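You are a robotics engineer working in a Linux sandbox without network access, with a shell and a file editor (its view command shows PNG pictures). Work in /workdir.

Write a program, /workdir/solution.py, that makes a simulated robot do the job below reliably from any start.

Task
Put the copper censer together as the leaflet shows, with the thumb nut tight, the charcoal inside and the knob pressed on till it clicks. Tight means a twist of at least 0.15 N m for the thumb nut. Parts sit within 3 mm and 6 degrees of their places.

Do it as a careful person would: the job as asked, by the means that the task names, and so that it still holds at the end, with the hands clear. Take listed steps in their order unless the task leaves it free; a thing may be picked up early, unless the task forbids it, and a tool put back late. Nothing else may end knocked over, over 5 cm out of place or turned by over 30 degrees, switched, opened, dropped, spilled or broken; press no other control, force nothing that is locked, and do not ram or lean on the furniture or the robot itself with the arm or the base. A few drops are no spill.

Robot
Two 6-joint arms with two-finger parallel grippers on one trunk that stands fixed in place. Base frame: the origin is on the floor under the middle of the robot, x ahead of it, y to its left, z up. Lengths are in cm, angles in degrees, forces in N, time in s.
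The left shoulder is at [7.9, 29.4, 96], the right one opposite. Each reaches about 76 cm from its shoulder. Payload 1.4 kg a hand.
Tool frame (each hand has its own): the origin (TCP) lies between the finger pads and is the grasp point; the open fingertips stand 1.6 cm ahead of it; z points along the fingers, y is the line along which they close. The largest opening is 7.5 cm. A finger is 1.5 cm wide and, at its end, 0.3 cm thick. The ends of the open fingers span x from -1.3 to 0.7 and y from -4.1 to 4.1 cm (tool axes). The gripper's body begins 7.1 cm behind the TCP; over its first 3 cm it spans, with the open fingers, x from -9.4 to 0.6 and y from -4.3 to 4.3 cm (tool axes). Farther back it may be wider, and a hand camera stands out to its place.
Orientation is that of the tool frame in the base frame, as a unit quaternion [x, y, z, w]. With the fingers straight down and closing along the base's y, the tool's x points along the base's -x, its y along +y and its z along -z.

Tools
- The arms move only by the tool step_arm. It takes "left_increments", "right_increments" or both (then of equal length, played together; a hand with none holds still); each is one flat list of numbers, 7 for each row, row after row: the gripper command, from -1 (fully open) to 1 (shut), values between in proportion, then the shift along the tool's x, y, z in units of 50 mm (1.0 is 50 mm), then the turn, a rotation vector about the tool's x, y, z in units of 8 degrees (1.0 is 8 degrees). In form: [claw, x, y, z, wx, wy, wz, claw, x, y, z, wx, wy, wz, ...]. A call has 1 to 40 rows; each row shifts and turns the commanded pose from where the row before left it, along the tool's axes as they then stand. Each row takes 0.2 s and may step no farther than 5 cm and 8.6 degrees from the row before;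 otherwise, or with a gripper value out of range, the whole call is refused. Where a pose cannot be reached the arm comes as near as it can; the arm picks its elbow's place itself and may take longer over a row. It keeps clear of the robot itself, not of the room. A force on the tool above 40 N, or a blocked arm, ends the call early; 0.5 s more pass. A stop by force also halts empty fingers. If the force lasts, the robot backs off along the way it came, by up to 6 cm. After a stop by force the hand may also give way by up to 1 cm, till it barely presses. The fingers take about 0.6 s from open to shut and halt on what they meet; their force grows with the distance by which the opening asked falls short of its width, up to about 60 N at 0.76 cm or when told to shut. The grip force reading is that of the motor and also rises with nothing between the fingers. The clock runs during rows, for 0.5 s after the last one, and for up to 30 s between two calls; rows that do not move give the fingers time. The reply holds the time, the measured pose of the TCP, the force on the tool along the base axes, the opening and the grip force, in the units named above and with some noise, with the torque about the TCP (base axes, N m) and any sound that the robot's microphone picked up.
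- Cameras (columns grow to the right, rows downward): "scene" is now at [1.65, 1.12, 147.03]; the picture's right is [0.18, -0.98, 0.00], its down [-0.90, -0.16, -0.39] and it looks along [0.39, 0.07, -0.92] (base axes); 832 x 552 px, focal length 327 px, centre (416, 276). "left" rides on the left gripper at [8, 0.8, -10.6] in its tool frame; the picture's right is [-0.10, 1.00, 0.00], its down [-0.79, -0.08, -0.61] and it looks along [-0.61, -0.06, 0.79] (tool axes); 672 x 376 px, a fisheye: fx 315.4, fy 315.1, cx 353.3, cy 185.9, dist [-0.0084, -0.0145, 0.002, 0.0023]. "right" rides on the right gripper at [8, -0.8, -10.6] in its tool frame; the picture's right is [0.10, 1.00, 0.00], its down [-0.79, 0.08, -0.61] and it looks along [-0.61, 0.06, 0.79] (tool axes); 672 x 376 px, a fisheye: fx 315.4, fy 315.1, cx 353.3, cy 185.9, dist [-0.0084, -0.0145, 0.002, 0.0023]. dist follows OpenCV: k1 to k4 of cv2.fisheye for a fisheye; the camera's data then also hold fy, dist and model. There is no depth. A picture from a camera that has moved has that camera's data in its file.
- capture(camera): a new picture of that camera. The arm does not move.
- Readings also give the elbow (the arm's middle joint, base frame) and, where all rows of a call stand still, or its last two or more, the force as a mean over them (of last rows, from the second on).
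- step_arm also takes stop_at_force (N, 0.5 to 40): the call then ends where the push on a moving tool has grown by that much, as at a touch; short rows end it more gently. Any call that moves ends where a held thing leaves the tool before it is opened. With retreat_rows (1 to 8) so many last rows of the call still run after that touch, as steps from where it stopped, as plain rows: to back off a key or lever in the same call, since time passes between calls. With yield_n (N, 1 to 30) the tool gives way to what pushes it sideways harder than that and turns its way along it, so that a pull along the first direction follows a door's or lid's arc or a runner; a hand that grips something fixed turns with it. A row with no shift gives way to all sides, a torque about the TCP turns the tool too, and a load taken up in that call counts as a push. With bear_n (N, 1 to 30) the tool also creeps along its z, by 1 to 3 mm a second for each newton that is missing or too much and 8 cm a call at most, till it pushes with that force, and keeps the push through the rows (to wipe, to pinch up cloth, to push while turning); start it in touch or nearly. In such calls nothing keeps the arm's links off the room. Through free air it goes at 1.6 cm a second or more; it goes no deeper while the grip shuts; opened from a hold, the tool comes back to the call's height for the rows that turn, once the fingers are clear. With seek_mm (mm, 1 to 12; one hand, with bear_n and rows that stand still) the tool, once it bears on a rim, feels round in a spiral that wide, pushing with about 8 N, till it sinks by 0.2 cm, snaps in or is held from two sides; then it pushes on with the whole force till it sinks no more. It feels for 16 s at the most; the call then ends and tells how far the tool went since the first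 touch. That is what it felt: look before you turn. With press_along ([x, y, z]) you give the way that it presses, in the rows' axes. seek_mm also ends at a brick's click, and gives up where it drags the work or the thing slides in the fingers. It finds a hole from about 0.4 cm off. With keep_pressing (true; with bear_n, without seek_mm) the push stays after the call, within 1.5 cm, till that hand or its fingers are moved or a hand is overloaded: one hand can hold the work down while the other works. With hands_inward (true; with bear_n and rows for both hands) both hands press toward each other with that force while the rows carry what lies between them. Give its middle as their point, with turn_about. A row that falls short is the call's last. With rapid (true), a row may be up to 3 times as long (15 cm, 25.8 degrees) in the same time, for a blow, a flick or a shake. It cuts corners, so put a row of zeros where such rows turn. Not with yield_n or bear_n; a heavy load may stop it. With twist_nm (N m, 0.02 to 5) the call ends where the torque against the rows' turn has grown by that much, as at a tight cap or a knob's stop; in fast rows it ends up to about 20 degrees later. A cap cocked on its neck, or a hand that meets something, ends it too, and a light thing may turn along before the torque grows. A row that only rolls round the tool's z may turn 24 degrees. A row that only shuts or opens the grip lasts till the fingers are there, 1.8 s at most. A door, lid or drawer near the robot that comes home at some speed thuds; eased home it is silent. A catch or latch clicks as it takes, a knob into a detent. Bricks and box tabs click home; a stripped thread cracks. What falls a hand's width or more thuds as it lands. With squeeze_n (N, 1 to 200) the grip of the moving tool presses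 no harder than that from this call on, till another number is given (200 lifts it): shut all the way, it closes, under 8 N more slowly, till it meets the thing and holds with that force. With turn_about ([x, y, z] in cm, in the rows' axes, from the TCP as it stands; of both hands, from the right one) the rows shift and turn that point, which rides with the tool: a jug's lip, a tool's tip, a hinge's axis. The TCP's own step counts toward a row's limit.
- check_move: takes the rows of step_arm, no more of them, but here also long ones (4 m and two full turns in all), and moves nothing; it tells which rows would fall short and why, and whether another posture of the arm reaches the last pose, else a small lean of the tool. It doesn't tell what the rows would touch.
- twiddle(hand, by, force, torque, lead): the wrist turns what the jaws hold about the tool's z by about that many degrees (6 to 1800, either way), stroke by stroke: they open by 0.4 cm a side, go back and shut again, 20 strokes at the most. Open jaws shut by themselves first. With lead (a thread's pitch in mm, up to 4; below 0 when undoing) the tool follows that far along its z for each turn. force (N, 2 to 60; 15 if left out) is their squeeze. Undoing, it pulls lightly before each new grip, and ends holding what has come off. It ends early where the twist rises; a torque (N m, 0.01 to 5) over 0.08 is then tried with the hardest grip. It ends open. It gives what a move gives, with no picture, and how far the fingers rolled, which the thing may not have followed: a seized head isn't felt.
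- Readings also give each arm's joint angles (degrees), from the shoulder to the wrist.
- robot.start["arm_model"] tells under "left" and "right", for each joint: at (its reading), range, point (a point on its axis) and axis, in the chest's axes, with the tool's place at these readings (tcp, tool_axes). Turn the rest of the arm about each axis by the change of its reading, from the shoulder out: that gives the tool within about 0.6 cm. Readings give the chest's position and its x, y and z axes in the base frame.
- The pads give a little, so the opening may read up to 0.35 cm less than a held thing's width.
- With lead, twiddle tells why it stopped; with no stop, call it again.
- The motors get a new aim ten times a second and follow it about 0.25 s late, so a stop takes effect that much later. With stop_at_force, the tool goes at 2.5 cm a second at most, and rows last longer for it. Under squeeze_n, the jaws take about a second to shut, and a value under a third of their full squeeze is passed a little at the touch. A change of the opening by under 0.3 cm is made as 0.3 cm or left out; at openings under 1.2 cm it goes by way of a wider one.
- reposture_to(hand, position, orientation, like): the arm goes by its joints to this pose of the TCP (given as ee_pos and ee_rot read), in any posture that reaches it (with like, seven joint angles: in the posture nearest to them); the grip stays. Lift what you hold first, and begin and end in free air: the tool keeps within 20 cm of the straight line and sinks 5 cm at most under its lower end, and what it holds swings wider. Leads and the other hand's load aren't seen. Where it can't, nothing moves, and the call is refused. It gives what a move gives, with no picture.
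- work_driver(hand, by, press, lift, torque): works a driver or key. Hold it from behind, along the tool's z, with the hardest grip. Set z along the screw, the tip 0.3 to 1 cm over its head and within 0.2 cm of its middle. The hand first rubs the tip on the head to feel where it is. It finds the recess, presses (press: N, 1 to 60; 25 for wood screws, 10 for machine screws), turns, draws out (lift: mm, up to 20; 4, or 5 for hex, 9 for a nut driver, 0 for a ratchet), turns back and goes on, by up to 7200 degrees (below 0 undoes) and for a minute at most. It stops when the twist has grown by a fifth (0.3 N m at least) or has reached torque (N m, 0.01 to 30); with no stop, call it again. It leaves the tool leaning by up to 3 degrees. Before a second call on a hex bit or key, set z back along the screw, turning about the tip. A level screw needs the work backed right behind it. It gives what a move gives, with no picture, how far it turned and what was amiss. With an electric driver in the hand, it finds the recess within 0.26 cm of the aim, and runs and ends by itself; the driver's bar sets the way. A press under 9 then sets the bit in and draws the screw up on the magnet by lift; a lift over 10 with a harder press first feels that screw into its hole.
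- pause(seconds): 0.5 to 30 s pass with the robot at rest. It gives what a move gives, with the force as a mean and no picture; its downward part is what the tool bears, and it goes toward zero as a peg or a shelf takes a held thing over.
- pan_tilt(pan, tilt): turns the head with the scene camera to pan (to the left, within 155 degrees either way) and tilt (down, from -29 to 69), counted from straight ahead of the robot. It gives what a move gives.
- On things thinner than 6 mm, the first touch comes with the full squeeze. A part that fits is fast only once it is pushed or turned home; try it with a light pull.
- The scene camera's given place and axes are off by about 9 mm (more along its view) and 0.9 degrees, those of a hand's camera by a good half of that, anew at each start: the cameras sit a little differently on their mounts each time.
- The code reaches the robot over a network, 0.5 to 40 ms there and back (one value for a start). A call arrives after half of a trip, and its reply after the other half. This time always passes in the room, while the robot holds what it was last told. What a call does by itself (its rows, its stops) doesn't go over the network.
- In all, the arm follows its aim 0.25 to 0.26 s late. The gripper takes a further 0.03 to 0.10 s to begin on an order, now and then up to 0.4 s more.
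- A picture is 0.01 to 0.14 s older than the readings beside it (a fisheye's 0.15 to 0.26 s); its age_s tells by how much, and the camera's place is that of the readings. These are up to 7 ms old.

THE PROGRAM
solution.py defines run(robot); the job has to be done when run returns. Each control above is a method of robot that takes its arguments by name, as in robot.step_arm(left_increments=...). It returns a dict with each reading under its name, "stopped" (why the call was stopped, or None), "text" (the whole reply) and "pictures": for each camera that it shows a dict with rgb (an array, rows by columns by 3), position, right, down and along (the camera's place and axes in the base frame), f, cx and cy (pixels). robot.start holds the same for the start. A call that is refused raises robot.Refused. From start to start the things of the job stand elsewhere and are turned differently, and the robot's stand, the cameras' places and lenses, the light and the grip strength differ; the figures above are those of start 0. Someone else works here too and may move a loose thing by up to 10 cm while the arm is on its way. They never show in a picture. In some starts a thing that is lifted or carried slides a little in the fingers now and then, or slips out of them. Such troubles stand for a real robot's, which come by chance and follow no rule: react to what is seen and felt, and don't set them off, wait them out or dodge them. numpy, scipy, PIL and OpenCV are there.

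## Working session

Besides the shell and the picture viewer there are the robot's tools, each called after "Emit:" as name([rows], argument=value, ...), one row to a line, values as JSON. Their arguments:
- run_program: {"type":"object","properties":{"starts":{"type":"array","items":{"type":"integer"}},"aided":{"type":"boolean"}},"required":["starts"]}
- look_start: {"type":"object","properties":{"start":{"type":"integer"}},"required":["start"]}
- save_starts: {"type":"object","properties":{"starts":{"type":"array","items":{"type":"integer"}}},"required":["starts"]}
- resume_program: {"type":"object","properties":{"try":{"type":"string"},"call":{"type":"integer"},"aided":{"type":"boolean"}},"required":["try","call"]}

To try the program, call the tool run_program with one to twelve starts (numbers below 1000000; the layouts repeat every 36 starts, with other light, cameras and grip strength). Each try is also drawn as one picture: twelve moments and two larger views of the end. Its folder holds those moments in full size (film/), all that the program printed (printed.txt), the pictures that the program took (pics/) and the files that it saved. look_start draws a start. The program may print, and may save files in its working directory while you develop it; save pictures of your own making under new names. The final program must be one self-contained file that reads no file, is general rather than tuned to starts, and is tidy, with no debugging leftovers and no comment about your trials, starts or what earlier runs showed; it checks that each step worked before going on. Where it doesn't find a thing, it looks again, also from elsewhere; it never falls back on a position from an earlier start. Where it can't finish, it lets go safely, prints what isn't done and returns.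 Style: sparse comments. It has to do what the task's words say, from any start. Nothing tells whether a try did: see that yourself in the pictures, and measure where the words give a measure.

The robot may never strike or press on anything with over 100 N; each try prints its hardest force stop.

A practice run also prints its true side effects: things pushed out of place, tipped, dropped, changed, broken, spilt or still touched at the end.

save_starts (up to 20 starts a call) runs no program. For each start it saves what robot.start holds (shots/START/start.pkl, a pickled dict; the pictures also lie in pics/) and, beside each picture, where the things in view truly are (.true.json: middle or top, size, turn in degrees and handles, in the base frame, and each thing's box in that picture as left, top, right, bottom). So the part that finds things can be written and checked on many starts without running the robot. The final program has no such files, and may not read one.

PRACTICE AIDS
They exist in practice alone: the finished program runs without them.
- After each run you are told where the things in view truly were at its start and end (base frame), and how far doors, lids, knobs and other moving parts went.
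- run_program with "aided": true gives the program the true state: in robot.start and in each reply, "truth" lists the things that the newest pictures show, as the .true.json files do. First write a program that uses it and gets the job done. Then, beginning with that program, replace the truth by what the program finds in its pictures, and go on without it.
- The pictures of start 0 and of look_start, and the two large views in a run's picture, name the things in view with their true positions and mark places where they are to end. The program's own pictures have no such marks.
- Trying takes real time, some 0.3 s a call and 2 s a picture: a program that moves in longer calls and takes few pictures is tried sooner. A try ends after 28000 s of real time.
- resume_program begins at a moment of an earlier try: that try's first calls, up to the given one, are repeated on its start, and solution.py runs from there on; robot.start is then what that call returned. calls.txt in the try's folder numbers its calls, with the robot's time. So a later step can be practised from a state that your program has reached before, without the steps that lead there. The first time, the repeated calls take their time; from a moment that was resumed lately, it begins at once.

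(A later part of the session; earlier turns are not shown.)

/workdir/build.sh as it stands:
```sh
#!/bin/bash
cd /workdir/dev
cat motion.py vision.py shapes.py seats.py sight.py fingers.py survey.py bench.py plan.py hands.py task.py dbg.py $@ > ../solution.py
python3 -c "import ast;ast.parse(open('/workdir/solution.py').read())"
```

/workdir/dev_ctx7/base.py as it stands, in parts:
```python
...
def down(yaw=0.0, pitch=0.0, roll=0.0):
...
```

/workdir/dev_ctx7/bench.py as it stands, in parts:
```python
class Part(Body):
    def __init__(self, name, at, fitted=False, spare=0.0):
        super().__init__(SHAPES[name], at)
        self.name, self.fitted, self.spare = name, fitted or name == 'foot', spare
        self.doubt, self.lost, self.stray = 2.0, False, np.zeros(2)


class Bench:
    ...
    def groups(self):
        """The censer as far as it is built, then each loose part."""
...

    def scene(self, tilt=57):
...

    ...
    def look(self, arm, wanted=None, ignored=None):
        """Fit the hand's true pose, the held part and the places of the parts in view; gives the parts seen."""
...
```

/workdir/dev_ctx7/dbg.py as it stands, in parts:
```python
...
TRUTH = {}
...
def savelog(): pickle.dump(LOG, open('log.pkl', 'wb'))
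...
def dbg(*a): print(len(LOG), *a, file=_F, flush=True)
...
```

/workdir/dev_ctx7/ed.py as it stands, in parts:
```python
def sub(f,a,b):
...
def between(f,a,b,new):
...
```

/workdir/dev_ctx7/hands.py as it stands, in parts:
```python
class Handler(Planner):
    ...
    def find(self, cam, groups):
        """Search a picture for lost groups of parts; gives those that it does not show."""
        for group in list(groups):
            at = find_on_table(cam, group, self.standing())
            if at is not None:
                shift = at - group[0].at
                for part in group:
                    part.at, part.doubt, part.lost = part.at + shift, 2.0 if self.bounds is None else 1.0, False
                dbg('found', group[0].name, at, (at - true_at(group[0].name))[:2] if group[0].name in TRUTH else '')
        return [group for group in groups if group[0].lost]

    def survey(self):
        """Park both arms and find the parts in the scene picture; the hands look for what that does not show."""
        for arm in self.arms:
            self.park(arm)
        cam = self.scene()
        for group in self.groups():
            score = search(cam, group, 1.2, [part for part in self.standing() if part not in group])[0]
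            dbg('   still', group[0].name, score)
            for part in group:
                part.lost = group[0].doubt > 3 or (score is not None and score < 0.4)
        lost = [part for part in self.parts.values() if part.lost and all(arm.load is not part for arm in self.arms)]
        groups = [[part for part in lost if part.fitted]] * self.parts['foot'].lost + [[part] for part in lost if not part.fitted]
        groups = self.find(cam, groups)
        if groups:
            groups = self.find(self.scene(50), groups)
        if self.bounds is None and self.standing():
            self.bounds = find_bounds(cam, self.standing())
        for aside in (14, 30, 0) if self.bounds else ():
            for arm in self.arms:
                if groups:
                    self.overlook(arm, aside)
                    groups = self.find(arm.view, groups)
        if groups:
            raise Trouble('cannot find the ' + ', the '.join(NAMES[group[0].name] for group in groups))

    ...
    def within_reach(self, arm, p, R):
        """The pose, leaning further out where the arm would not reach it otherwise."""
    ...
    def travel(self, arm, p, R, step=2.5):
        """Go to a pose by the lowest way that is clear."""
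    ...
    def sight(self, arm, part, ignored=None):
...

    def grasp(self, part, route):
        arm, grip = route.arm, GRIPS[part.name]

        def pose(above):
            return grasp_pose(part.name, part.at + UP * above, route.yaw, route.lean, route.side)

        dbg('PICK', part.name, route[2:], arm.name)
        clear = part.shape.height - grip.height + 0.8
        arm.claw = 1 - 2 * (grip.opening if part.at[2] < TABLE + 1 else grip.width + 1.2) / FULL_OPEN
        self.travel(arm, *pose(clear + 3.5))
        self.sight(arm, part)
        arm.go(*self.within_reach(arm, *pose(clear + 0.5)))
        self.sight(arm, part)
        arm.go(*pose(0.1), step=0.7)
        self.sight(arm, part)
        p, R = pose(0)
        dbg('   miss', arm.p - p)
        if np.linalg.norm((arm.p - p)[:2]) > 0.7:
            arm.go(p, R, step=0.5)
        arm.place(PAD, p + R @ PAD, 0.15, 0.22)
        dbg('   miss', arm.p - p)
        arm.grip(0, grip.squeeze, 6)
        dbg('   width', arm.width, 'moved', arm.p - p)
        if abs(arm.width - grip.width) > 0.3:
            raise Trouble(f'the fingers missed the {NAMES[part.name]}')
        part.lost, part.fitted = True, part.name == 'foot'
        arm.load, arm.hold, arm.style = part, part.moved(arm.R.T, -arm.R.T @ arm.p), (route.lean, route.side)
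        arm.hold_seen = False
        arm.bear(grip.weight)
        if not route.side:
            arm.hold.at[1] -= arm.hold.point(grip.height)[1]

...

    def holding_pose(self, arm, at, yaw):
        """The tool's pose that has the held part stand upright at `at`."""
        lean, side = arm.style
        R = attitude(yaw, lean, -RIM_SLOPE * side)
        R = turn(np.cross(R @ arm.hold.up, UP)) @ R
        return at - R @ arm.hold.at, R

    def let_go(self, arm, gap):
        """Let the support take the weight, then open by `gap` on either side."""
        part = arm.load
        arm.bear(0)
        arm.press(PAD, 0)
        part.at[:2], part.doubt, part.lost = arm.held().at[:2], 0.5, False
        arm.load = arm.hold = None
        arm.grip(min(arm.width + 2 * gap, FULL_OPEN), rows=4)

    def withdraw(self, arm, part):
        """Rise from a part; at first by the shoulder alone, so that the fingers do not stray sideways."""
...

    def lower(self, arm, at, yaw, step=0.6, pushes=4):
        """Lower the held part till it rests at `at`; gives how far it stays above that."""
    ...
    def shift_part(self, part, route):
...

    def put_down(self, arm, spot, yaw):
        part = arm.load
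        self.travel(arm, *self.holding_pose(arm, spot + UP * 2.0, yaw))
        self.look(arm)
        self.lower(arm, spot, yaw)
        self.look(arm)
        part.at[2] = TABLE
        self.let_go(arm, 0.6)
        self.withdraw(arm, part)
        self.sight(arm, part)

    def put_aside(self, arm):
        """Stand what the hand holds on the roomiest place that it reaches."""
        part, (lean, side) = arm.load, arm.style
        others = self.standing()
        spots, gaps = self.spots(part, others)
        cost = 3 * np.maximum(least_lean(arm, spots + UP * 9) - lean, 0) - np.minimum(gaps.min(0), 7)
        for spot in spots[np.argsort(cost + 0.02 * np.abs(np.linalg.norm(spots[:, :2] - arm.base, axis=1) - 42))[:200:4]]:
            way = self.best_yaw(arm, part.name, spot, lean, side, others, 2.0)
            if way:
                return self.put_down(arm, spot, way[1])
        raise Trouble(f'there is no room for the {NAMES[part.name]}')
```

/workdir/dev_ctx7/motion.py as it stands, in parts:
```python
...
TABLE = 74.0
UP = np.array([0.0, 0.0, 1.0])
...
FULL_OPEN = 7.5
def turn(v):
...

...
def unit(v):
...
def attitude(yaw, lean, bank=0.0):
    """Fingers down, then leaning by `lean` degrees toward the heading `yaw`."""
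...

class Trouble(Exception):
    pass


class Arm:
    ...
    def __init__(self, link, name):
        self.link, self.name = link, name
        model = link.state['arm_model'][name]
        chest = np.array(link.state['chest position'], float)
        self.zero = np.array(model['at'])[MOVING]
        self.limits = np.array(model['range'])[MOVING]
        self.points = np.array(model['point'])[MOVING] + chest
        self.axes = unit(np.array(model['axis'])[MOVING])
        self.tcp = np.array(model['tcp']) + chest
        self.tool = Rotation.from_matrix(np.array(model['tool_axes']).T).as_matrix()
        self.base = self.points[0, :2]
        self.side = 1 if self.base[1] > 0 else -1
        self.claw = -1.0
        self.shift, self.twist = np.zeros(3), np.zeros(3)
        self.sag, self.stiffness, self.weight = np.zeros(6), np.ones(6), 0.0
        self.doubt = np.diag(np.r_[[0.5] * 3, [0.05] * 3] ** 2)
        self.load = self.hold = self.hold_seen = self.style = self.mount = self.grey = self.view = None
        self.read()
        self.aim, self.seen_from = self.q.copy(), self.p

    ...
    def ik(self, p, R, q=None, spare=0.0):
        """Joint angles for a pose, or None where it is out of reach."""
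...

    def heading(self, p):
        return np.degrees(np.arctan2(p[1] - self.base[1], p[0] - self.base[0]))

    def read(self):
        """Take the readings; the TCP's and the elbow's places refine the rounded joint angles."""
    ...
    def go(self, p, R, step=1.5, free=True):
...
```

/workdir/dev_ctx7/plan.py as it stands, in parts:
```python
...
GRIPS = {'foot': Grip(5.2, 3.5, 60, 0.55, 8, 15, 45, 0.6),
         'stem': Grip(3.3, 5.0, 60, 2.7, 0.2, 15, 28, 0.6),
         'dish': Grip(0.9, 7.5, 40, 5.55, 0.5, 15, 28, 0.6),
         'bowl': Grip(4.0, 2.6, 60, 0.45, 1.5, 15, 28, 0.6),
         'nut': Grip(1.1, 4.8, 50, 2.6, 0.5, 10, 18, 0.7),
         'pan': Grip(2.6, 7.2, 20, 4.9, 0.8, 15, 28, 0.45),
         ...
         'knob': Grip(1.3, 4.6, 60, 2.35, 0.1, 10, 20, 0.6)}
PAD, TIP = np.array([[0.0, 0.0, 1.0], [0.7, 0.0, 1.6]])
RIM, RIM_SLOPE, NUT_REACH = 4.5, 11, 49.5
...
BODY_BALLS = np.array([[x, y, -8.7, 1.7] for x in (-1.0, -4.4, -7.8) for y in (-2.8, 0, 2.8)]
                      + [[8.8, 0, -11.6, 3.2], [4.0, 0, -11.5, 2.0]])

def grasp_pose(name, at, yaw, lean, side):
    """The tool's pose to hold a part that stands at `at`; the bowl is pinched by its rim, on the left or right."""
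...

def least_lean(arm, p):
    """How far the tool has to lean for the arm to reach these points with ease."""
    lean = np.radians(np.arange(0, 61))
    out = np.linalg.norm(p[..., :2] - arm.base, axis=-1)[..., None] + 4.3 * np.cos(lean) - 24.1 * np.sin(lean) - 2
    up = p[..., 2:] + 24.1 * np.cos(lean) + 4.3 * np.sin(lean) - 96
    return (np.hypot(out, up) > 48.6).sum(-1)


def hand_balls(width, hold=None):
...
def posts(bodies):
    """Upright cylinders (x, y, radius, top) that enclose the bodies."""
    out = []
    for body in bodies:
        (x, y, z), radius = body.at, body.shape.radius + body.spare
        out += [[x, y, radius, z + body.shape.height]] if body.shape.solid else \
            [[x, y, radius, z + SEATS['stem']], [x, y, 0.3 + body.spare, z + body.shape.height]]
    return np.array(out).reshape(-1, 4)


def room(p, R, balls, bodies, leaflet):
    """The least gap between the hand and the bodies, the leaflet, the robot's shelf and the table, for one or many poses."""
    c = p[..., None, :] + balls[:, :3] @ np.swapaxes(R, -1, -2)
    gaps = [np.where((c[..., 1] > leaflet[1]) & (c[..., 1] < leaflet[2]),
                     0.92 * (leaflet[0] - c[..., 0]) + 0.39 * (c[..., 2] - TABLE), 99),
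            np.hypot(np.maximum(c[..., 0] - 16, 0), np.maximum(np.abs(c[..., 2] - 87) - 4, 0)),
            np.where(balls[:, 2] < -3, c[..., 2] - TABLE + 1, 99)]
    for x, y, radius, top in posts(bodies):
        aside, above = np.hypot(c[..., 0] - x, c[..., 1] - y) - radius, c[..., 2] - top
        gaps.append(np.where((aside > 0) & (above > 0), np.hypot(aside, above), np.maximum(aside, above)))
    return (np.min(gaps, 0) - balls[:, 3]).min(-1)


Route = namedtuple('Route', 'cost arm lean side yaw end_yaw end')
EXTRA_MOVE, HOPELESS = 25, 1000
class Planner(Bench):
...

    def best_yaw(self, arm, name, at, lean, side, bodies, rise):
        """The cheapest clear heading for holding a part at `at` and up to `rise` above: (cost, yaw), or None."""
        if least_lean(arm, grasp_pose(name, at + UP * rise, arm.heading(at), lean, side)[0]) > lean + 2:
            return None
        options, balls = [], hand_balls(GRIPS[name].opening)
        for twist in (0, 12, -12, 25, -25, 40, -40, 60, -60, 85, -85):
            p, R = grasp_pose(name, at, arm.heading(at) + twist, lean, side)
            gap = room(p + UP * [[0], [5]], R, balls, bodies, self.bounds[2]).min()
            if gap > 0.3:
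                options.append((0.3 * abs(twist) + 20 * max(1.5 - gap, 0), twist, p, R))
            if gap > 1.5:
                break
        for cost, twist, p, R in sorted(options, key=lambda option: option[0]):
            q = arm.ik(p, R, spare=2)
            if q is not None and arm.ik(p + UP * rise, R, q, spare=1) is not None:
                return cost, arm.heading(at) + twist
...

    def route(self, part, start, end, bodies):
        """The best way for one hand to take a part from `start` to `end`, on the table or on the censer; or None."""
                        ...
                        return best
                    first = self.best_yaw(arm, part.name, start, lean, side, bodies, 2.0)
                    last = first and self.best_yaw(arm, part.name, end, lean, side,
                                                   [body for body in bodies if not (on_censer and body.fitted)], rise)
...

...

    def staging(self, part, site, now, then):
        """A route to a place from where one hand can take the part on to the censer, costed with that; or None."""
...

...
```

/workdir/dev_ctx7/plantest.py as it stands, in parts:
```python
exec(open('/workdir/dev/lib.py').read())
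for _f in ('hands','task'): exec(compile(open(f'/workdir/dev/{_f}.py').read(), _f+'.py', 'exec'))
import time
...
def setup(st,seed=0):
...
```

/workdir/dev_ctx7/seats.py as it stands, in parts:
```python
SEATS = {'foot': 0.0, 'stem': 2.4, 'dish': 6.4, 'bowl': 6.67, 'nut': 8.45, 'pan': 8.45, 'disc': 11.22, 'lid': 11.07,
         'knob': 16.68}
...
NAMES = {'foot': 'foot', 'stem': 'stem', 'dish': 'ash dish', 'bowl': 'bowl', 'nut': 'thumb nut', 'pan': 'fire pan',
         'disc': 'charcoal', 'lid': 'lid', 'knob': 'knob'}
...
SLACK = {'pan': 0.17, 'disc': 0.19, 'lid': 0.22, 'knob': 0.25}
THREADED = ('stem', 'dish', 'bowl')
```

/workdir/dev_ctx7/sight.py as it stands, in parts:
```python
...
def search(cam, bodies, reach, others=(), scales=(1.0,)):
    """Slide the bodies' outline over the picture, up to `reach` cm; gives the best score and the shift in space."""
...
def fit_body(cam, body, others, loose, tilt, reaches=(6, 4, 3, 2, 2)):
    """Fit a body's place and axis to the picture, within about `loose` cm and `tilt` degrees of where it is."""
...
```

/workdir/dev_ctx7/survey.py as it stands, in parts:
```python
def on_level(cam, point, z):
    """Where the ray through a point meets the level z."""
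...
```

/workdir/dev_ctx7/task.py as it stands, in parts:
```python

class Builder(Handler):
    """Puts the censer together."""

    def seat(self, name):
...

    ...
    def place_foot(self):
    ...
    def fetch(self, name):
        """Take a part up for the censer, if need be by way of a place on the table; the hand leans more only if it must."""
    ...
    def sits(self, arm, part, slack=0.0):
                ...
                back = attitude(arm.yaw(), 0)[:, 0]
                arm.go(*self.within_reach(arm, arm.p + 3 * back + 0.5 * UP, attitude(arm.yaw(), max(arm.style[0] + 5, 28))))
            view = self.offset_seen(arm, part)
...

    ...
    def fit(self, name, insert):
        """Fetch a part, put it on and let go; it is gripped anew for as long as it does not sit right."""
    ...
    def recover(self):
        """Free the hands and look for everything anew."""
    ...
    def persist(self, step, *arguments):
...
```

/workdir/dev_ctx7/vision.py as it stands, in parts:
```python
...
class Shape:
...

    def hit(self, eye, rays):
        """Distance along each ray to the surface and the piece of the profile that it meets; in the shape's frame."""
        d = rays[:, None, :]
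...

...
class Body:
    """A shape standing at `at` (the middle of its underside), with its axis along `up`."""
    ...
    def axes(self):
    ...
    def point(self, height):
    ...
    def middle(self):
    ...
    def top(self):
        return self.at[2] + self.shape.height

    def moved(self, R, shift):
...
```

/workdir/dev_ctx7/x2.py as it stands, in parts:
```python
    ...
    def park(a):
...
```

```bash
cd /workdir; cat dev/ed.py; python3 - <<'E'
exec(open('dev/ed.py').read())
sub('motion','''class Trouble(Exception):''','''def tipping(yaw, tilt):
    """The turn that tips a thing as a hand leans."""
    return attitude(yaw, tilt) @ attitude(yaw, 0).T


class Trouble(Exception):''')
sub('vision','''    def hit(self, eye, rays):
        """Distance along''','''    def depth(self, up):
        """How far the shape reaches below the middle of its underside when its axis stands along `up`."""
        return (np.r_[self.a, self.b] @ [np.hypot(up[0], up[1]), -up[2]]).max()

    def hit(self, eye, rays):
        """Distance along''')
sub('vision','''        return self.at[2] + self.shape.height
''','''        return self.at[2] + self.shape.depth(-self.up)

    def tilt(self):
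        return np.degrees(np.arctan2(np.hypot(self.up[0], self.up[1]), self.up[2]))

    def heading(self):
        """The heading of a hand that leans as the body does."""
        return np.degrees(np.arctan2(-self.up[1], -self.up[0]))
''')
open('dev/vision.py','a').write('''

def resting(shape, place, yaw, tilt):
    """A tipped shape that touches the table, with its middle over a place."""
    up = tipping(yaw, tilt) @ UP
    return Body(shape, np.r_[place[:2] - up[:2] * shape.height / 2, TABLE + shape.depth(up)], up)
''')
sub('seats',"THREADED = ('stem', 'dish', 'bowl')","""THREADED = ('stem', 'dish', 'bowl')
LIES = {'stem': (90,), 'dish': (90, 180), 'bowl': (43,), 'nut': (90, 180), 'pan': (90, 180), 'disc': (90,), 'knob': (90,)}
REVERSIBLE = ('stem', 'disc')""")
sub('bench','self.doubt, self.lost, self.stray = 2.0, False, np.zeros(2)','self.doubt, self.lost, self.fallen, self.stray = 2.0, False, False, np.zeros(2)')
sub('bench','''        for group in self.groups():
            group = [part for part in group if part is not ignored]
''','''        for group in filter(None, ([part for part in group if part is not ignored] for group in self.groups())):
''')
sub('plan','''                      + [[8.8, 0, -11.6, 3.2], [4.0, 0, -11.5, 2.0]])''','''                      + [[8.8, 0, -11.6, 3.2], [4.0, 0, -11.5, 2.0], [-4.3, 0, -13.5, 4.0], [-4.3, 0, -20, 4.5]])''')
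sub('plan','''def least_lean(arm, p):''','''def taking_pose(part, yaw, lean, side):
    """The same for a part as it lies, with the angles in its own axes and the fingertips clear of the table."""
    p, R = (part.axes() @ v for v in grasp_pose(part.name, np.zeros(3), yaw, lean, side))
    tips = (TIP * [[1], [1]] + [[0, 0, 0], [-0.9, 0, 0]]) @ R[2] - abs(R[2, 1]) * GRIPS[part.name].opening / 2
    return part.at + p + UP * max(TABLE + 0.1 - part.at[2] - p[2] - tips.min(), 0), R


def least_lean(arm, p):''')
sub('plan','''    tips = (TIP * [[1], [1]] + [[0, 0, 0], [-0.9, 0, 0]]) @ R[2] - abs(R[2, 1]) * GRIPS[part.name].opening / 2
    return part.at + p + UP * max(TABLE + 0.1 - part.at[2] - p[2] - tips.min(), 0), R''','''    tip = part.at[2] + p[2] + min(TIP @ R[2], FAR_TIP @ R[2]) - abs(R[2, 1]) * GRIPS[part.name].opening / 2
    return part.at + p + UP * max(TABLE + 0.1 - tip, 0), R''')
sub('plan','PAD, TIP = np.array([[0.0, 0.0, 1.0], [0.7, 0.0, 1.6]])','PAD, TIP, FAR_TIP = np.array([[0.0, 0.0, 1.0], [0.7, 0.0, 1.6], [-0.2, 0.0, 1.6]])')
sub('plan','''        (x, y, z), radius = body.at, body.shape.radius + body.spare
        out += [[x, y, radius, z + body.shape.height]] if body.shape.solid else \\
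            [[x, y, radius, z + SEATS['stem']], [x, y, 0.3 + body.spare, z + body.shape.height]]''','''        x, y, z = body.middle()
        radius = body.shape.radius + body.spare + np.linalg.norm((body.at - [x, y, z])[:2]) / 2
        out += [[x, y, radius, body.top()]] if body.shape.solid else \\
            [[x, y, radius, body.at[2] + SEATS['stem']], [x, y, 0.3 + body.spare, body.top()]]''')
sub('plan','np.where(balls[:, 2] < -3, c[..., 2] - TABLE + 1, 99)]','np.where(balls[:, 2] < -7, c[..., 2] - TABLE + np.sign(balls[:, 0]), 99)]')
sub('plan',"Route = namedtuple('Route', 'cost arm lean side yaw end_yaw end')","Route = namedtuple('Route', 'cost arm lean side yaw end_yaw end tilt', defaults=[0])")
between('plan','    def best_yaw(','    def route(','''    def best_yaw(self, arm, name, at, leans, side, bodies, rise):
        """The cheapest clear heading for holding a part at `at` and up to `rise` above: (cost, yaw), or None."""
        if least_lean(arm, grasp_pose(name, at + UP * rise, arm.heading(at), leans[0], side)[0]) > max(*leans, 0) + 2:
            return None
        options, balls = [], hand_balls(GRIPS[name].opening)
        for twist in (0, 12, -12, 25, -25, 40, -40, 60, -60, 85, -85)[7 * (min(leans) < -10):]:
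            poses = [grasp_pose(name, at, arm.heading(at) + twist, lean, side) for lean in leans]
            gap = min(room(p + UP * [[0], [5]], R, balls, bodies, self.bounds[2]).min() for p, R in poses)
            if gap > 0.3:
                options.append((0.3 * abs(twist) + 20 * max(1.5 - gap, 0), twist, poses))
            if gap > 1.5 and min(leans) >= 0:
                break
        for cost, twist, poses in sorted(options, key=lambda option: option[0]):
            if all(arm.reaches(p, R, rise) for p, R in poses):
                return cost, arm.heading(at) + twist
        return None

''')
sub('plan','self.best_yaw(arm, part.name, start, lean, side, bodies, 2.0)','self.best_yaw(arm, part.name, start, [lean], side, bodies, 2.0)')
sub('plan','self.best_yaw(arm, part.name, end, lean, side,','self.best_yaw(arm, part.name, end, [lean], side,')
sub('plan','''    def staging(self''','''    def free_place(self, arm, part, leans, side):
        """The roomiest place where the hand can hold the part at each of these leans, with its heading; or None."""
        others = self.others(part)
        spots, gaps = self.spots(part, others)
        cost = 3 * np.maximum(least_lean(arm, spots + UP * 9) - max(min(leans), 0), 0) - np.minimum(gaps.min(0), 9)
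        cost += 0.1 * np.abs(np.linalg.norm(spots[:, :2] - arm.base, axis=1) - 41) + 0.05 * np.linalg.norm(spots - part.at, axis=1)
        cost[gaps.min(0) < 1.5] = np.inf
        for _ in range(40):
            if np.isinf(cost.min(initial=np.inf)):
                break
            spot = spots[cost.argmin()]
            way = self.best_yaw(arm, part.name, spot, leans, side, others, 2.0)
            if way:
                return spot, way[1]
            cost[np.linalg.norm(spots - spot, axis=1) < 2.5] = np.inf
        return None

    def staging(self''')
sub('motion','''    def heading(self, p):''','''    def reaches(self, p, R, rise):
        q = self.ik(p, R, spare=2)
        return q is not None and self.ik(p + UP * rise, R, q, spare=1) is not None

    def heading(self, p):''')
between('hands','''        def pose(above):
            return grasp_pose(part.name, part.at''','''        self.travel(arm, *pose(clear + 3.5))''','''        def pose(above):
            p, R = taking_pose(part, route.yaw, route.lean, route.side)
            return p + above * unit(UP - R[2, 1] * R[:, 1]), R

        dbg('PICK', part.name, route[2:], arm.name)
        p, R = pose(0)
        clear = part.top() - (p + R @ PAD)[2] + 0.8
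        arm.claw = 1 - 2 * (grip.width + 1.2 if part.at[2] > TABLE + 5 else grip.opening) / FULL_OPEN
''')
sub('hands','''        arm.go(*self.within_reach(arm, *pose(clear + 0.5)))''','''        arm.go(*self.within_reach(arm, *pose(clear + 0.5 + max(abs(R[2, 0]) - 0.45, 0) * 3)), step=0.9)''')
sub('hands','(route.lean, route.side)\n','route\n')
between('hands','    def holding_pose(','    def let_go(','''    def holding_pose(self, arm, at, yaw):
        """The tool's pose that has the held part at `at`: upright, or tipped as its route says."""
        Q = tipping(yaw, arm.route.tilt)
        R = Q @ attitude(yaw, arm.route.lean, -RIM_SLOPE * arm.route.side)
        R = turn(np.cross(R @ arm.hold.up, Q @ UP)) @ R
        return at - R @ arm.hold.at, R

''')
sub('hands','arm.load, arm.hold, arm.style =','arm.load, arm.hold, arm.route =')
sub('motion','self.style = ','self.route = ')
sub('task','arm.style[0]','arm.route.lean')
between('hands','    def put_down(','    def put_aside(','''    def put_down(self, arm, spot, yaw):
        part = arm.load
        goal = resting(part.shape, spot, yaw, arm.route.tilt)
        self.travel(arm, *self.holding_pose(arm, goal.at + UP * 2.0, yaw))
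        self.look(arm)
        self.lower(arm, goal.at, yaw)
        self.look(arm)
        part.at, part.up, part.fallen = goal.at, goal.up, part.fallen or arm.route.tilt != 0
        self.let_go(arm, 0.6)
        self.withdraw(arm, part)
        if not part.fallen:
            self.sight(arm, part)

''')
s=open('dev/hands.py').read(); i=s.index('    def put_aside(')
open('dev/hands.py','w').write(s[:i]+'''    def put_aside(self, arm):
        place = self.free_place(arm, arm.load, [arm.route.lean + arm.route.tilt], arm.route.side)
        if not place:
            raise Trouble(f'there is no room for the {NAMES[arm.load.name]}')
        self.put_down(arm, *place)
''')
open('dev/right.py','w').write('''

LEANS = (-38, 46)
STAGES = {0: (0, 15), 90: (100, 6), 180: (200, 6)}


def best_stage(lean):
    """For a grasp at this lean to a part's axis: the cost and the tilt of the best way to put the part down."""
    options = [(np.inf, 0)]
    for rest in (0, 90, -90, 180, -180):
        cost, tolerance = STAGES[abs(rest)]
        options += [(cost + 25 * (off / tolerance) ** 2 + 0.01 * (lean + rest + off - 4) ** 2, rest + off)
                    for off in range(-tolerance, tolerance + 1, 3) if LEANS[0] <= lean + rest + off <= LEANS[1]]
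    return min(options)


class Righter(Handler):
    """Stands fallen parts up again. The hand leans too little for more than a quarter turn at a time."""

    def lies_seen(self, arm, part):
        """Fit each way in which the part can rest to a new picture; gives scores and bodies."""
        self.look(arm, ignored=part)
        cam, others, fits = arm.view, self.others(part), []
        for tilt in (0, *LIES[part.name]):
            for yaw in range(0, 180 if part.name in REVERSIBLE else 360, 30) if tilt % 180 else (0,):
                body = resting(part.shape, part.middle(), yaw, tilt)
                score, shift = search(cam, [body], 3.5, others, (0.93, 1.0, 1.07))
                if score and score > 0.3:
                    body = resting(part.shape, on_level(cam, body.middle() + shift, body.middle()[2]), yaw, tilt)
                    seen, share = fit_body(cam, body, others, (0.5, 0.5, 0.3), (1, 1, 10), (10, 6, 4, 3, 2, 2))
                    place = on_level(cam, seen.middle(), body.middle()[2])
                    fits.append((share, resting(part.shape, place, seen.heading(), tilt)))
        fits.sort(key=lambda fit: -fit[0])
        dbg('   LIES', part.name, ' '.join(f'{s:.2f}:{b.tilt():.0f}/{b.heading():.0f}' for s, b in fits[:5]), TRUTH.get(part.name, {}).get('tilt'))
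        return fits

    def inspect(self, part):
        """Look from near by how a fallen part lies."""
        arm = min(self.arms, key=lambda arm: np.linalg.norm(part.at[:2] - arm.base) - 15 * (np.linalg.norm(arm.p - part.at) < 12))
        yaw = arm.heading(part.at)
        arm.claw = -1.0
        self.travel(arm, *self.within_reach(arm, np.r_[part.middle()[:2], part.top() + 5], attitude(yaw, 10)))
        fits = self.lies_seen(arm, part)
        if not fits or fits[0][0] < 0.45:
            part.doubt = 5.0
            raise Trouble(f'the {NAMES[part.name]} is not where it was')
        part.at, part.up, part.doubt = fits[0][1].at, fits[0][1].up, 0.5

    def turning_grasps(self, part):
        """The clear grasps of a tipped part, each with its cost and with the tilt at which it is to be put down."""
        grip, others, grasps = GRIPS[part.name], self.others(part), []
        balls = hand_balls(grip.opening)
        for side in (1, -1) if part.name == 'bowl' else (0,):
            for lean in range(10, 41, 6) if side else range(-178, 180, 4):
                cost, tilt = best_stage(lean)
                for yaw in range(0, 360, 15):
                    p, R = taking_pose(part, yaw, lean, side)
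                    pitch, bank = np.degrees(np.arcsin(-R[2, :2]))
                    if R[2, 2] < -0.6 and LEANS[0] - 0.5 < pitch < LEANS[1] + 0.5 and abs(bank) < (40 if side else 16):
                        gap = room(p + UP * [[0], [5]], R, balls, others, self.bounds[2]).min()
                        if gap > 0.3:
                            strain = 0.01 * (pitch - 4) ** 2 + (0.02 if side else 0.1) * bank ** 2 + 20 * max(1.5 - gap, 0)
                            grasps.append((cost + strain, lean, side, yaw, tilt))
        return grasps

    def turning_route(self, part):
        """The move that brings a tipped part nearest to upright, or at least to where it can be turned; or None."""
        ways = [part]
        if part.name in REVERSIBLE:
            ways.append(Part(part.name, part.point(part.shape.height)))
            ways[1].up = -part.up
        grasps = [(*grasp, way.at, way.up) for way in ways for grasp in self.turning_grasps(way, self.others(part))]
        places = {}
        for cost, lean, side, yaw, tilt, part.at, part.up in sorted(grasps, key=lambda grasp: grasp[0]):
            leans = (lean + tilt,) if abs(tilt) < 45 else LEANS
            for arm in sorted(self.arms, key=lambda arm: np.linalg.norm(part.at[:2] - arm.base)):
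                if places.get((arm, leans, side), True) and arm.reaches(*taking_pose(part, yaw, lean, side), 4.0):
                    place = places[arm, leans, side] = self.free_place(arm, part, leans, side)
                    if place:
                        return Route(cost, arm, lean, side, yaw, place[1], place[0], tilt)
        return None

    def set_upright(self, part):
        for _ in range(6):
            self.inspect(part)
            if part.tilt() < 1:
                part.fallen = False
                return
            route = self.turning_route(part)
            if not route:
                break
            self.shift_part(part, route)
        raise Trouble(f'the {NAMES[part.name]} has fallen over and cannot be stood up')
''')
sub('right','''    def turning_grasps(self, part):''','''    def turning_grasps(self, part, others):''')
sub('right','''        grip, others, grasps = GRIPS[part.name], self.others(part), []
        balls = hand_balls(grip.opening)
''','''        balls, grasps = hand_balls(GRIPS[part.name].opening), []
''')
sub('task','class Builder(Handler):','class Builder(Righter):')
E
sed -i 's/hands.py task.py/hands.py right.py task.py/' build.sh; sed -i "s/('hands','task')/('hands','right','task')/" dev/plantest.py
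cat > dev/t20.py <<'E'
exec(open('/workdir/dev/plantest.py').read().split("if __name__")[0])
def two(job):
    st,seed=job; B,fr,lf=setup(st,seed); rng=B.rng; out=[]
    B.place_foot(); site=B.seat('foot')
    for n in list(SEATS)[1:]:
        p=B.parts[n]
        if n in LIES and rng.random()<.5:
            at0=p.at.copy(); tilt=rng.choice(LIES[n])
            for _ in range(100):
                at=at0+np.r_[rng.normal(0,3,2),0]
                if at[0]>fr+p.shape.radius and all(np.linalg.norm((o.at-at)[:2])>o.shape.radius+p.shape.radius+1 for o in B.others(p)): break
            b=resting(p.shape,at,rng.uniform(0,360),tilt); p.at,p.up=b.at,b.up; t=time.time(); s=f'{n}{tilt}@{min(np.linalg.norm(at[:2]-a.base) for a in B.arms):.0f}'
            for k in range(6):
                if p.tilt()<1: break
                r=B.turning_route(p)
                if not r: s+=' FAIL'; p.at,p.up=at0,UP; break
                s+=f' {r.arm.name[0]}{r.lean}>{r.lean+r.tilt}({r.tilt})'
                b=resting(p.shape,r.end,r.end_yaw+rng.normal(0,3),90*round(r.tilt/90)); p.at,p.up=b.at,b.up
            else: s+=' LOOP'; p.at,p.up=at0,UP
            out.append(s+f' {time.time()-t:.0f}s')
        try: B.fetch(n)
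        except Trouble as e: out.append('NOFETCH '+n)
        p.fitted=True; p.at=B.seat(n)
    return f'{st}.{seed} '+' | '.join(out)
if __name__=='__main__':
    for r in Pool(2).imap(two,[(st,int(sys.argv[1])) for st in [int(a) for a in sys.argv[2:]] or range(36)]): print(r,flush=True)
E
time python3 dev/t20.py 1
```

```text
def sub(f,a,b):
    f='/workdir/dev/'+f+'.py'; s=open(f).read(); assert s.count(a)==1,(f,s.count(a),a); open(f,'w').write(s.replace(a,b))
def between(f,a,b,new):
    f='/workdir/dev/'+f+'.py'; s=open(f).read(); assert s.count(a)==1,(f,a); i=s.index(a); j=s.index(b,i+1) if b else len(s); open(f,'w').write(s[:i]+new+s[j:])
0.1 stem90@39 l-86>4(90) l-86>4(90) l94>4(-90) l94>4(-90) r-50>-38(12) 4s | disc90@41 r-46>-37(9) 1s
1.1 stem90@39 l-46>-37(9) 1s | dish90@31 l58>46(-12) 0s | pan90@33 r-46>-37(9) 0s
2.1 stem90@49 r-50>-38(12) 1s | dish180@32 l-134>-38(96) l-50>-38(12) 1s | disc90@38 r-42>-36(6) 1s | knob90@51 FAIL 0s
3.1 stem90@39 l-50>-38(12) 1s | dish180@34 l-134>-38(96) l54>45(-9) 1s | bowl43@48 r34>31(-3) 0s | nut90@45 l58>46(-12) 0s | pan90@28 r-86>4(90) r54>45(-9) 1s | disc90@50 r-46>-37(9) 1s
4.1 dish90@39 l-46>-37(9) 0s | nut90@57 r-46>-37(9) 0s | pan180@35 r-134>-38(96) r-46>-37(9) 1s | knob90@43 l94>4(-90) l54>45(-9) 1s
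5.1 stem90@51 r-46>-37(9) 1s | bowl43@51 FAIL 1s | nut180@52 l-134>-38(96) l-46>-37(9) 1s | pan180@51 r-134>-38(96) r54>45(-9) 1s
6.1 dish180@37 l-134>-38(96) l54>45(-9) 1s | bowl43@56 l40>37(-3) 0s | nut180@40 l-134>-38(96) l54>45(-9) 1s | pan90@37 r94>4(-90) r54>45(-9) 1s | disc90@43 r-46>-37(9) 1s | knob90@43 l-46>-37(9) 0s
7.1 dish90@43 l94>4(-90) l54>45(-9) 1s | bowl43@61 r22>22(0) 1s | pan180@66 l-134>-38(96) l54>45(-9) 1s | knob90@49 l94>4(-90) l-46>-37(9) 1s
8.1 dish180@38 FAIL 1s | disc90@33 r-46>-37(9) 1s | knob90@47 r94>4(-90) r-46>-37(9) 1s
9.1 stem90@51 r98>8(-90) r54>45(-9) 1s | dish90@44 l-46>-37(9) 0s | knob90@29 l-46>-37(9) 0s
10.1 stem90@46 l-46>-37(9) 1s | disc90@56 r-46>-37(9) 1s | knob90@50 l-46>-37(9) 0s
11.1 stem90@47 l-46>-37(9) 1s | nut180@42 r-134>-38(96) r54>45(-9) 1s | knob90@45 r94>4(-90) r-46>-37(9) 1s
12.1 bowl43@52 l10>10(0) 0s | disc90@34 r-46>-37(9) 1s
13.1 dish90@35 l54>45(-9) 0s | nut90@39 l54>45(-9) 0s | disc90@59 FAIL 1s
14.1 stem90@30 l-50>-38(12) 1s | pan90@60 FAIL 2s | disc90@33 r-46>-37(9) 1s | knob90@41 l94>4(-90) l54>45(-9) 1s
15.1 stem90@52 l-46>-37(9) 1s
16.1 dish180@34 l-134>-38(96) l-46>-37(9) 1s | bowl43@45 l28>25(-3) 0s | nut180@47 FAIL 2s
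17.1 stem90@47 l-50>-38(12) 1s | nut90@36 l-102>-12(90) l54>45(-9) 1s | pan180@38 r-134>-38(96) r54>45(-9) 1s | disc90@30 r-46>-37(9) 1s | knob90@40 l98>8(-90) l54>45(-9) 1s
18.1 dish180@38 l-134>-38(96) l-46>-37(9) 1s | bowl43@32 l10>10(0) 0s | nut180@39 r-134>-38(96) r-46>-37(9) 1s | disc90@40 r-46>-37(9) 1s | knob90@37 l54>45(-9) 0s
19.1 stem90@41 r-46>-37(9) 1s | bowl43@37 l22>22(0) 0s | nut90@50 l-94>-4(90) l54>45(-9) 1s | knob90@49 l-46>-37(9) 0s
20.1 stem90@41 r94>4(-90) r58>46(-12) 1s | bowl43@57 r40>37(-3) 1s | knob90@33 l-46>-37(9) 0s
21.1 dish180@48 r-134>-38(96) r-46>-37(9) 1s | nut180@40 r-134>-38(96) r-46>-37(9) 1s | pan90@33 r94>4(-90) r54>45(-9) 1s | knob90@59 l102>12(-90) l-46>-37(9) 1s
22.1 stem90@29 l54>45(-9) 1s | dish90@38 l-46>-37(9) 0s | pan90@25 r94>4(-90) r54>45(-9) 1s | disc90@41 r-50>-38(12) 1s
23.1 bowl43@49 l16>16(0) 0s | nut90@51 l102>12(-90) l54>45(-9) 1s | pan90@36 r94>4(-90) r54>45(-9) 1s | knob90@50 l-86>4(90) l54>45(-9) 1s
24.1 dish90@44 l-46>-37(9) 0s | bowl43@52 l22>22(0) 0s | nut180@58 r-134>-38(96) r-46>-37(9) 1s | pan180@41 r-134>-38(96) r-46>-37(9) 1s | knob90@38 l-46>-37(9) 0s
25.1 dish180@31 l-134>-38(96) l-46>-37(9) 1s
26.1 bowl43@56 l28>25(-3) 0s | nut180@58 r-134>-38(96) r-46>-37(9) 1s | disc90@40 r-46>-37(9) 1s | knob90@43 l110>20(-90) l-46>-37(9) 1s
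27.1 dish180@54 l-134>-38(96) l-46>-37(9) 1s | pan180@40 r-134>-38(96) l-46>-37(9) 1s | knob90@50 l-46>-37(9) 0s
28.1 nut90@39 l-46>-37(9) 0s | disc90@54 FAIL 2s | knob90@58 l-50>-38(12) 0s
29.1 stem90@63 l-62>28(90) l-46>-37(9) 2s | dish180@40 l-134>-38(96) l-46>-37(9) 1s | pan180@56 FAIL 3s | disc90@50 FAIL 1s
30.1 dish90@44 r94>4(-90) r54>45(-9) 1s | bowl43@51 l28>25(-3) 0s | disc90@43 r-46>-37(9) 1s
31.1 dish180@47 FAIL 2s | bowl43@60 l16>16(0) 1s | nut90@47 r94>4(-90) r54>45(-9) 1s | pan90@41 r54>45(-9) 0s
32.1 stem90@33 l-46>-37(9) 1s | nut180@35 r-134>-38(96) r-46>-37(9) 1s | disc90@45 r-86>4(90) r54>45(-9) 1s
33.1 stem90@59 l-46>-37(9) 1s | bowl43@54 FAIL 1s | disc90@57 l-46>-37(9) 1s
34.1 stem90@56 l-86>4(90) l-46>-37(9) 2s | nut180@43 l-134>-38(96) l-46>-37(9) 1s | pan90@55 r-46>-37(9) 0s | disc90@43 r-46>-37(9) 1s
35.1 dish180@34 l-134>-38(96) l-46>-37(9) 1s | bowl43@35 l28>25(-3) 0sright.py:57: RuntimeWarning: invalid value encountered in arcsin
  pitch, bank = np.degrees(np.arcsin(-R[2, :2]))
right.py:57: RuntimeWarning: invalid value encountered in arcsin
  pitch, bank = np.degrees(np.arcsin(-R[2, :2]))

real	4m55.891s
user	9m40.845s
sys	0m0.498s
```

```bash
cd /workdir; python3 - <<'E'
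exec(open('dev/ed.py').read())
sub('right','''    for rest in (0, 90, -90, 180, -180):
        cost, tolerance = STAGES[abs(rest)]
        options += [(cost + 25 * (off / tolerance) ** 2 + 0.01 * (lean + rest + off - 4) ** 2, rest + off)
                    for off in range(-tolerance, tolerance + 1, 3) if LEANS[0] <= lean + rest + off <= LEANS[1]]
''','''    for rest, (cost, tolerance) in STAGES.items():
        for off in range(-tolerance, tolerance + 1, 3):
            options += [(cost + 25 * (off / tolerance) ** 2 + 0.01 * (lean + tilt - 4) ** 2, tilt)
                        for tilt in (off + rest, off - rest) if LEANS[0] <= lean + tilt <= LEANS[1]]
''')
sub('right','np.degrees(np.arcsin(-R[2, :2]))','np.degrees(np.arcsin(-R[2, :2].clip(-1, 1)))')
sub('hands','''                    part.at, part.doubt, part.lost = part.at + shift, 2.0 if self.bounds is None else 1.0, False
''','''                    part.at, part.doubt, part.lost = part.at + shift, 2.0 if self.bounds is None else 1.0, False
                    part.fallen = self.bounds is not None and part.name in LIES and not part.fitted
''')
E
cat > dev/x5.py <<'E'

def run(robot):
    B = Builder(robot); t0 = time.time(); normal = dict(STAGES)
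    k = int(abs(robot.start['right_ee_pos'][0]) * 100) % 2
    try:
        B.persist(B.get_bearings)
        B.persist(B.place_foot)
        for name in ('nut', 'stem', 'dish', 'knob', 'bowl', 'pan', 'disc'):
            part = B.parts[name]
            try:
                for goal in LIES[name]:
                    dbg('STEP tip', name, goal, round(time.time() - t0))
                    STAGES.clear(); STAGES.update({0: (200, 15), 90: (100, 6), 180: (200, 15), goal: (0, 15 if goal == 180 else 6)})
                    for _ in range(2):
                        route = B.turning_route(part)
                        if not route: raise Trouble('no route')
                        B.shift_part(part, route); part.fallen = True
                        B.lies_seen(route.arm, part)
                        if abs(abs(route.tilt) - goal) < 20: break
                    keep = resting(part.shape, part.middle(), part.heading(), goal)
                    for arm in B.arms: B.park(arm)
                    B.scene()
                    B.inspect(part)
                    dbg('INSPECTED', name, part.tilt(), part.middle() - TRUTH[name]['centre'], TRUTH[name])
                    if abs(part.tilt() - TRUTH[name]['tilt']) > 20 and abs(goal - TRUTH[name]['tilt']) < 20: part.at, part.up = keep.at, keep.up
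                STAGES.clear(); STAGES.update(normal)
                dbg('STEP right', name, round(time.time() - t0))
                B.set_upright(part)
                dbg('RIGHTED', name, TRUTH[name]['tilt'])
            except Trouble as e:
                dbg('RETRY', e); STAGES.clear(); STAGES.update(normal)
                try: B.recover()
                except Trouble as e: dbg('RETRY2', e)
        for arm in B.arms: B.park(arm)
        B.scene()
    except Trouble as e: print('TROUBLE', e); dbg('TROUBLE', e)
    finally: savelog()
E
./build.sh x5.py
```

```text
(no output)
```

Emit:
run_program(starts=[217,219,234], aided=true)

```text
start 217: the program ran to its end; ended at 760 s after 439 calls; force stops 0; side effects: none; picture: runs/034_start217/film.png
truly, at the start (base frame, cm): onyx censer foot middle [47.8, 1.7, 78.7], turned -133.0 degrees; turned stem middle [35.6, 10.2, 76.0], turned -147.0 degrees; brass ash dish middle [39.8, 26.3, 74.6], turned -175.0 degrees; copper bowl middle [49.9, 18.0, 76.5], turned 3.0 degrees; iron fire pan middle [39.6, -17.8, 75.6], turned 17.0 degrees; charcoal disc middle [58.7, -10.5, 74.6], turned 128.0 degrees; pierced lid middle [61.9, -27.8, 77.2], turned 167.0 degrees; thumb nut middle [48.6, -10.8, 74.7], turned 46.0 degrees; wooden knob middle [36.4, 20.2, 75.2], turned 100.0 degrees
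truly, at the end (base frame, cm): onyx censer foot middle [40.2, 2.3, 78.7], turned -139.0 degrees; turned stem middle [35.6, 10.2, 76.0], turned -147.0 degrees; brass ash dish middle [37.4, 23.0, 74.6], turned -117.0 degrees; copper bowl middle [53.6, 17.3, 76.5], turned -49.0 degrees; iron fire pan middle [45.2, -15.2, 76.5], turned 16.0 degrees; charcoal disc middle [36.1, -20.0, 74.6], turned -62.0 degrees; pierced lid middle [61.9, -27.8, 77.2], turned 167.0 degrees; thumb nut middle [46.8, -28.4, 74.7], turned 50.0 degrees; wooden knob middle [41.8, 27.6, 75.2], turned -69.0 degrees

start 219: the program ran to its end; ended at 909 s after 516 calls; force stops 0; side effects: none; picture: runs/034_start219/film.png
truly, at the start (base frame, cm): onyx censer foot middle [36.1, -10.6, 78.7], turned -33.0 degrees; turned stem middle [32.2, 4.8, 76.0], turned 16.0 degrees; brass ash dish middle [34.1, 18.5, 74.6], turned 113.0 degrees; copper bowl middle [51.1, -4.7, 76.5], turned 179.0 degrees; iron fire pan middle [30.3, -26.3, 75.6], turned -91.0 degrees; charcoal disc middle [56.6, -30.5, 74.6], turned 24.0 degrees; pierced lid middle [31.5, -36.9, 77.2], turned 177.0 degrees; thumb nut middle [41.9, 12.6, 74.7], turned 119.0 degrees; wooden knob middle [53.5, 6.0, 75.2], turned 177.0 degrees; leaflet middle [67.7, -0.2, 87.3], turned -91.0 degrees
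truly, at the end (base frame, cm): onyx censer foot middle [36.1, -10.6, 78.7], turned -33.0 degrees; turned stem middle [46.6, 20.1, 76.0], turned 130.0 degrees; brass ash dish middle [47.0, -38.8, 74.6], turned -99.0 degrees; copper bowl middle [49.9, 3.2, 76.5], turned 8.0 degrees; iron fire pan middle [45.7, -24.9, 75.6], turned -147.0 degrees; charcoal disc middle [35.1, -24.3, 74.6], turned 67.0 degrees; pierced lid middle [31.5, -36.9, 77.2], turned 177.0 degrees; thumb nut middle [35.7, 6.3, 74.7], turned 118.0 degrees; wooden knob middle [34.1, 18.2, 75.2], turned -169.0 degrees

start 234: the program ran to its end; ended at 897 s after 506 calls; force stops 0; side effects: none; picture: runs/034_start234/film.png
truly, at the start (base frame, cm): onyx censer foot middle [50.5, 9.8, 78.7], turned 6.0 degrees; turned stem middle [50.8, 30.3, 76.0], turned 57.0 degrees; brass ash dish middle [36.8, 5.2, 74.6], turned 91.0 degrees; copper bowl middle [39.8, 28.2, 76.5], turned 172.0 degrees; iron fire pan middle [56.2, -23.2, 75.6], turned -93.0 degrees; charcoal disc middle [34.0, -2.4, 74.6], turned 9.0 degrees; pierced lid middle [50.2, -9.2, 77.2], turned 152.0 degrees; thumb nut middle [38.1, -14.9, 74.7], turned 92.0 degrees; wooden knob middle [36.2, 19.1, 75.2], turned 39.0 degrees; leaflet middle [69.2, 6.0, 87.3], turned -90.0 degrees
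truly, at the end (base frame, cm): onyx censer foot middle [46.8, 5.2, 78.7], turned 0.0 degrees; turned stem middle [55.4, 31.1, 75.4], turned -112.0 degrees; brass ash dish middle [40.0, -21.9, 74.6], turned -1.0 degrees; copper bowl middle [42.5, 24.2, 76.5], turned 52.0 degrees; iron fire pan middle [51.3, -26.8, 76.5], turned -48.0 degrees; charcoal disc middle [32.4, 0.2, 74.6], turned -178.0 degrees; pierced lid middle [50.2, -9.2, 77.2], turned 152.0 degrees; thumb nut middle [34.7, -9.2, 74.7], turned 97.0 degrees; wooden knob middle [31.1, 9.9, 75.2], turned -1.0 degrees
```

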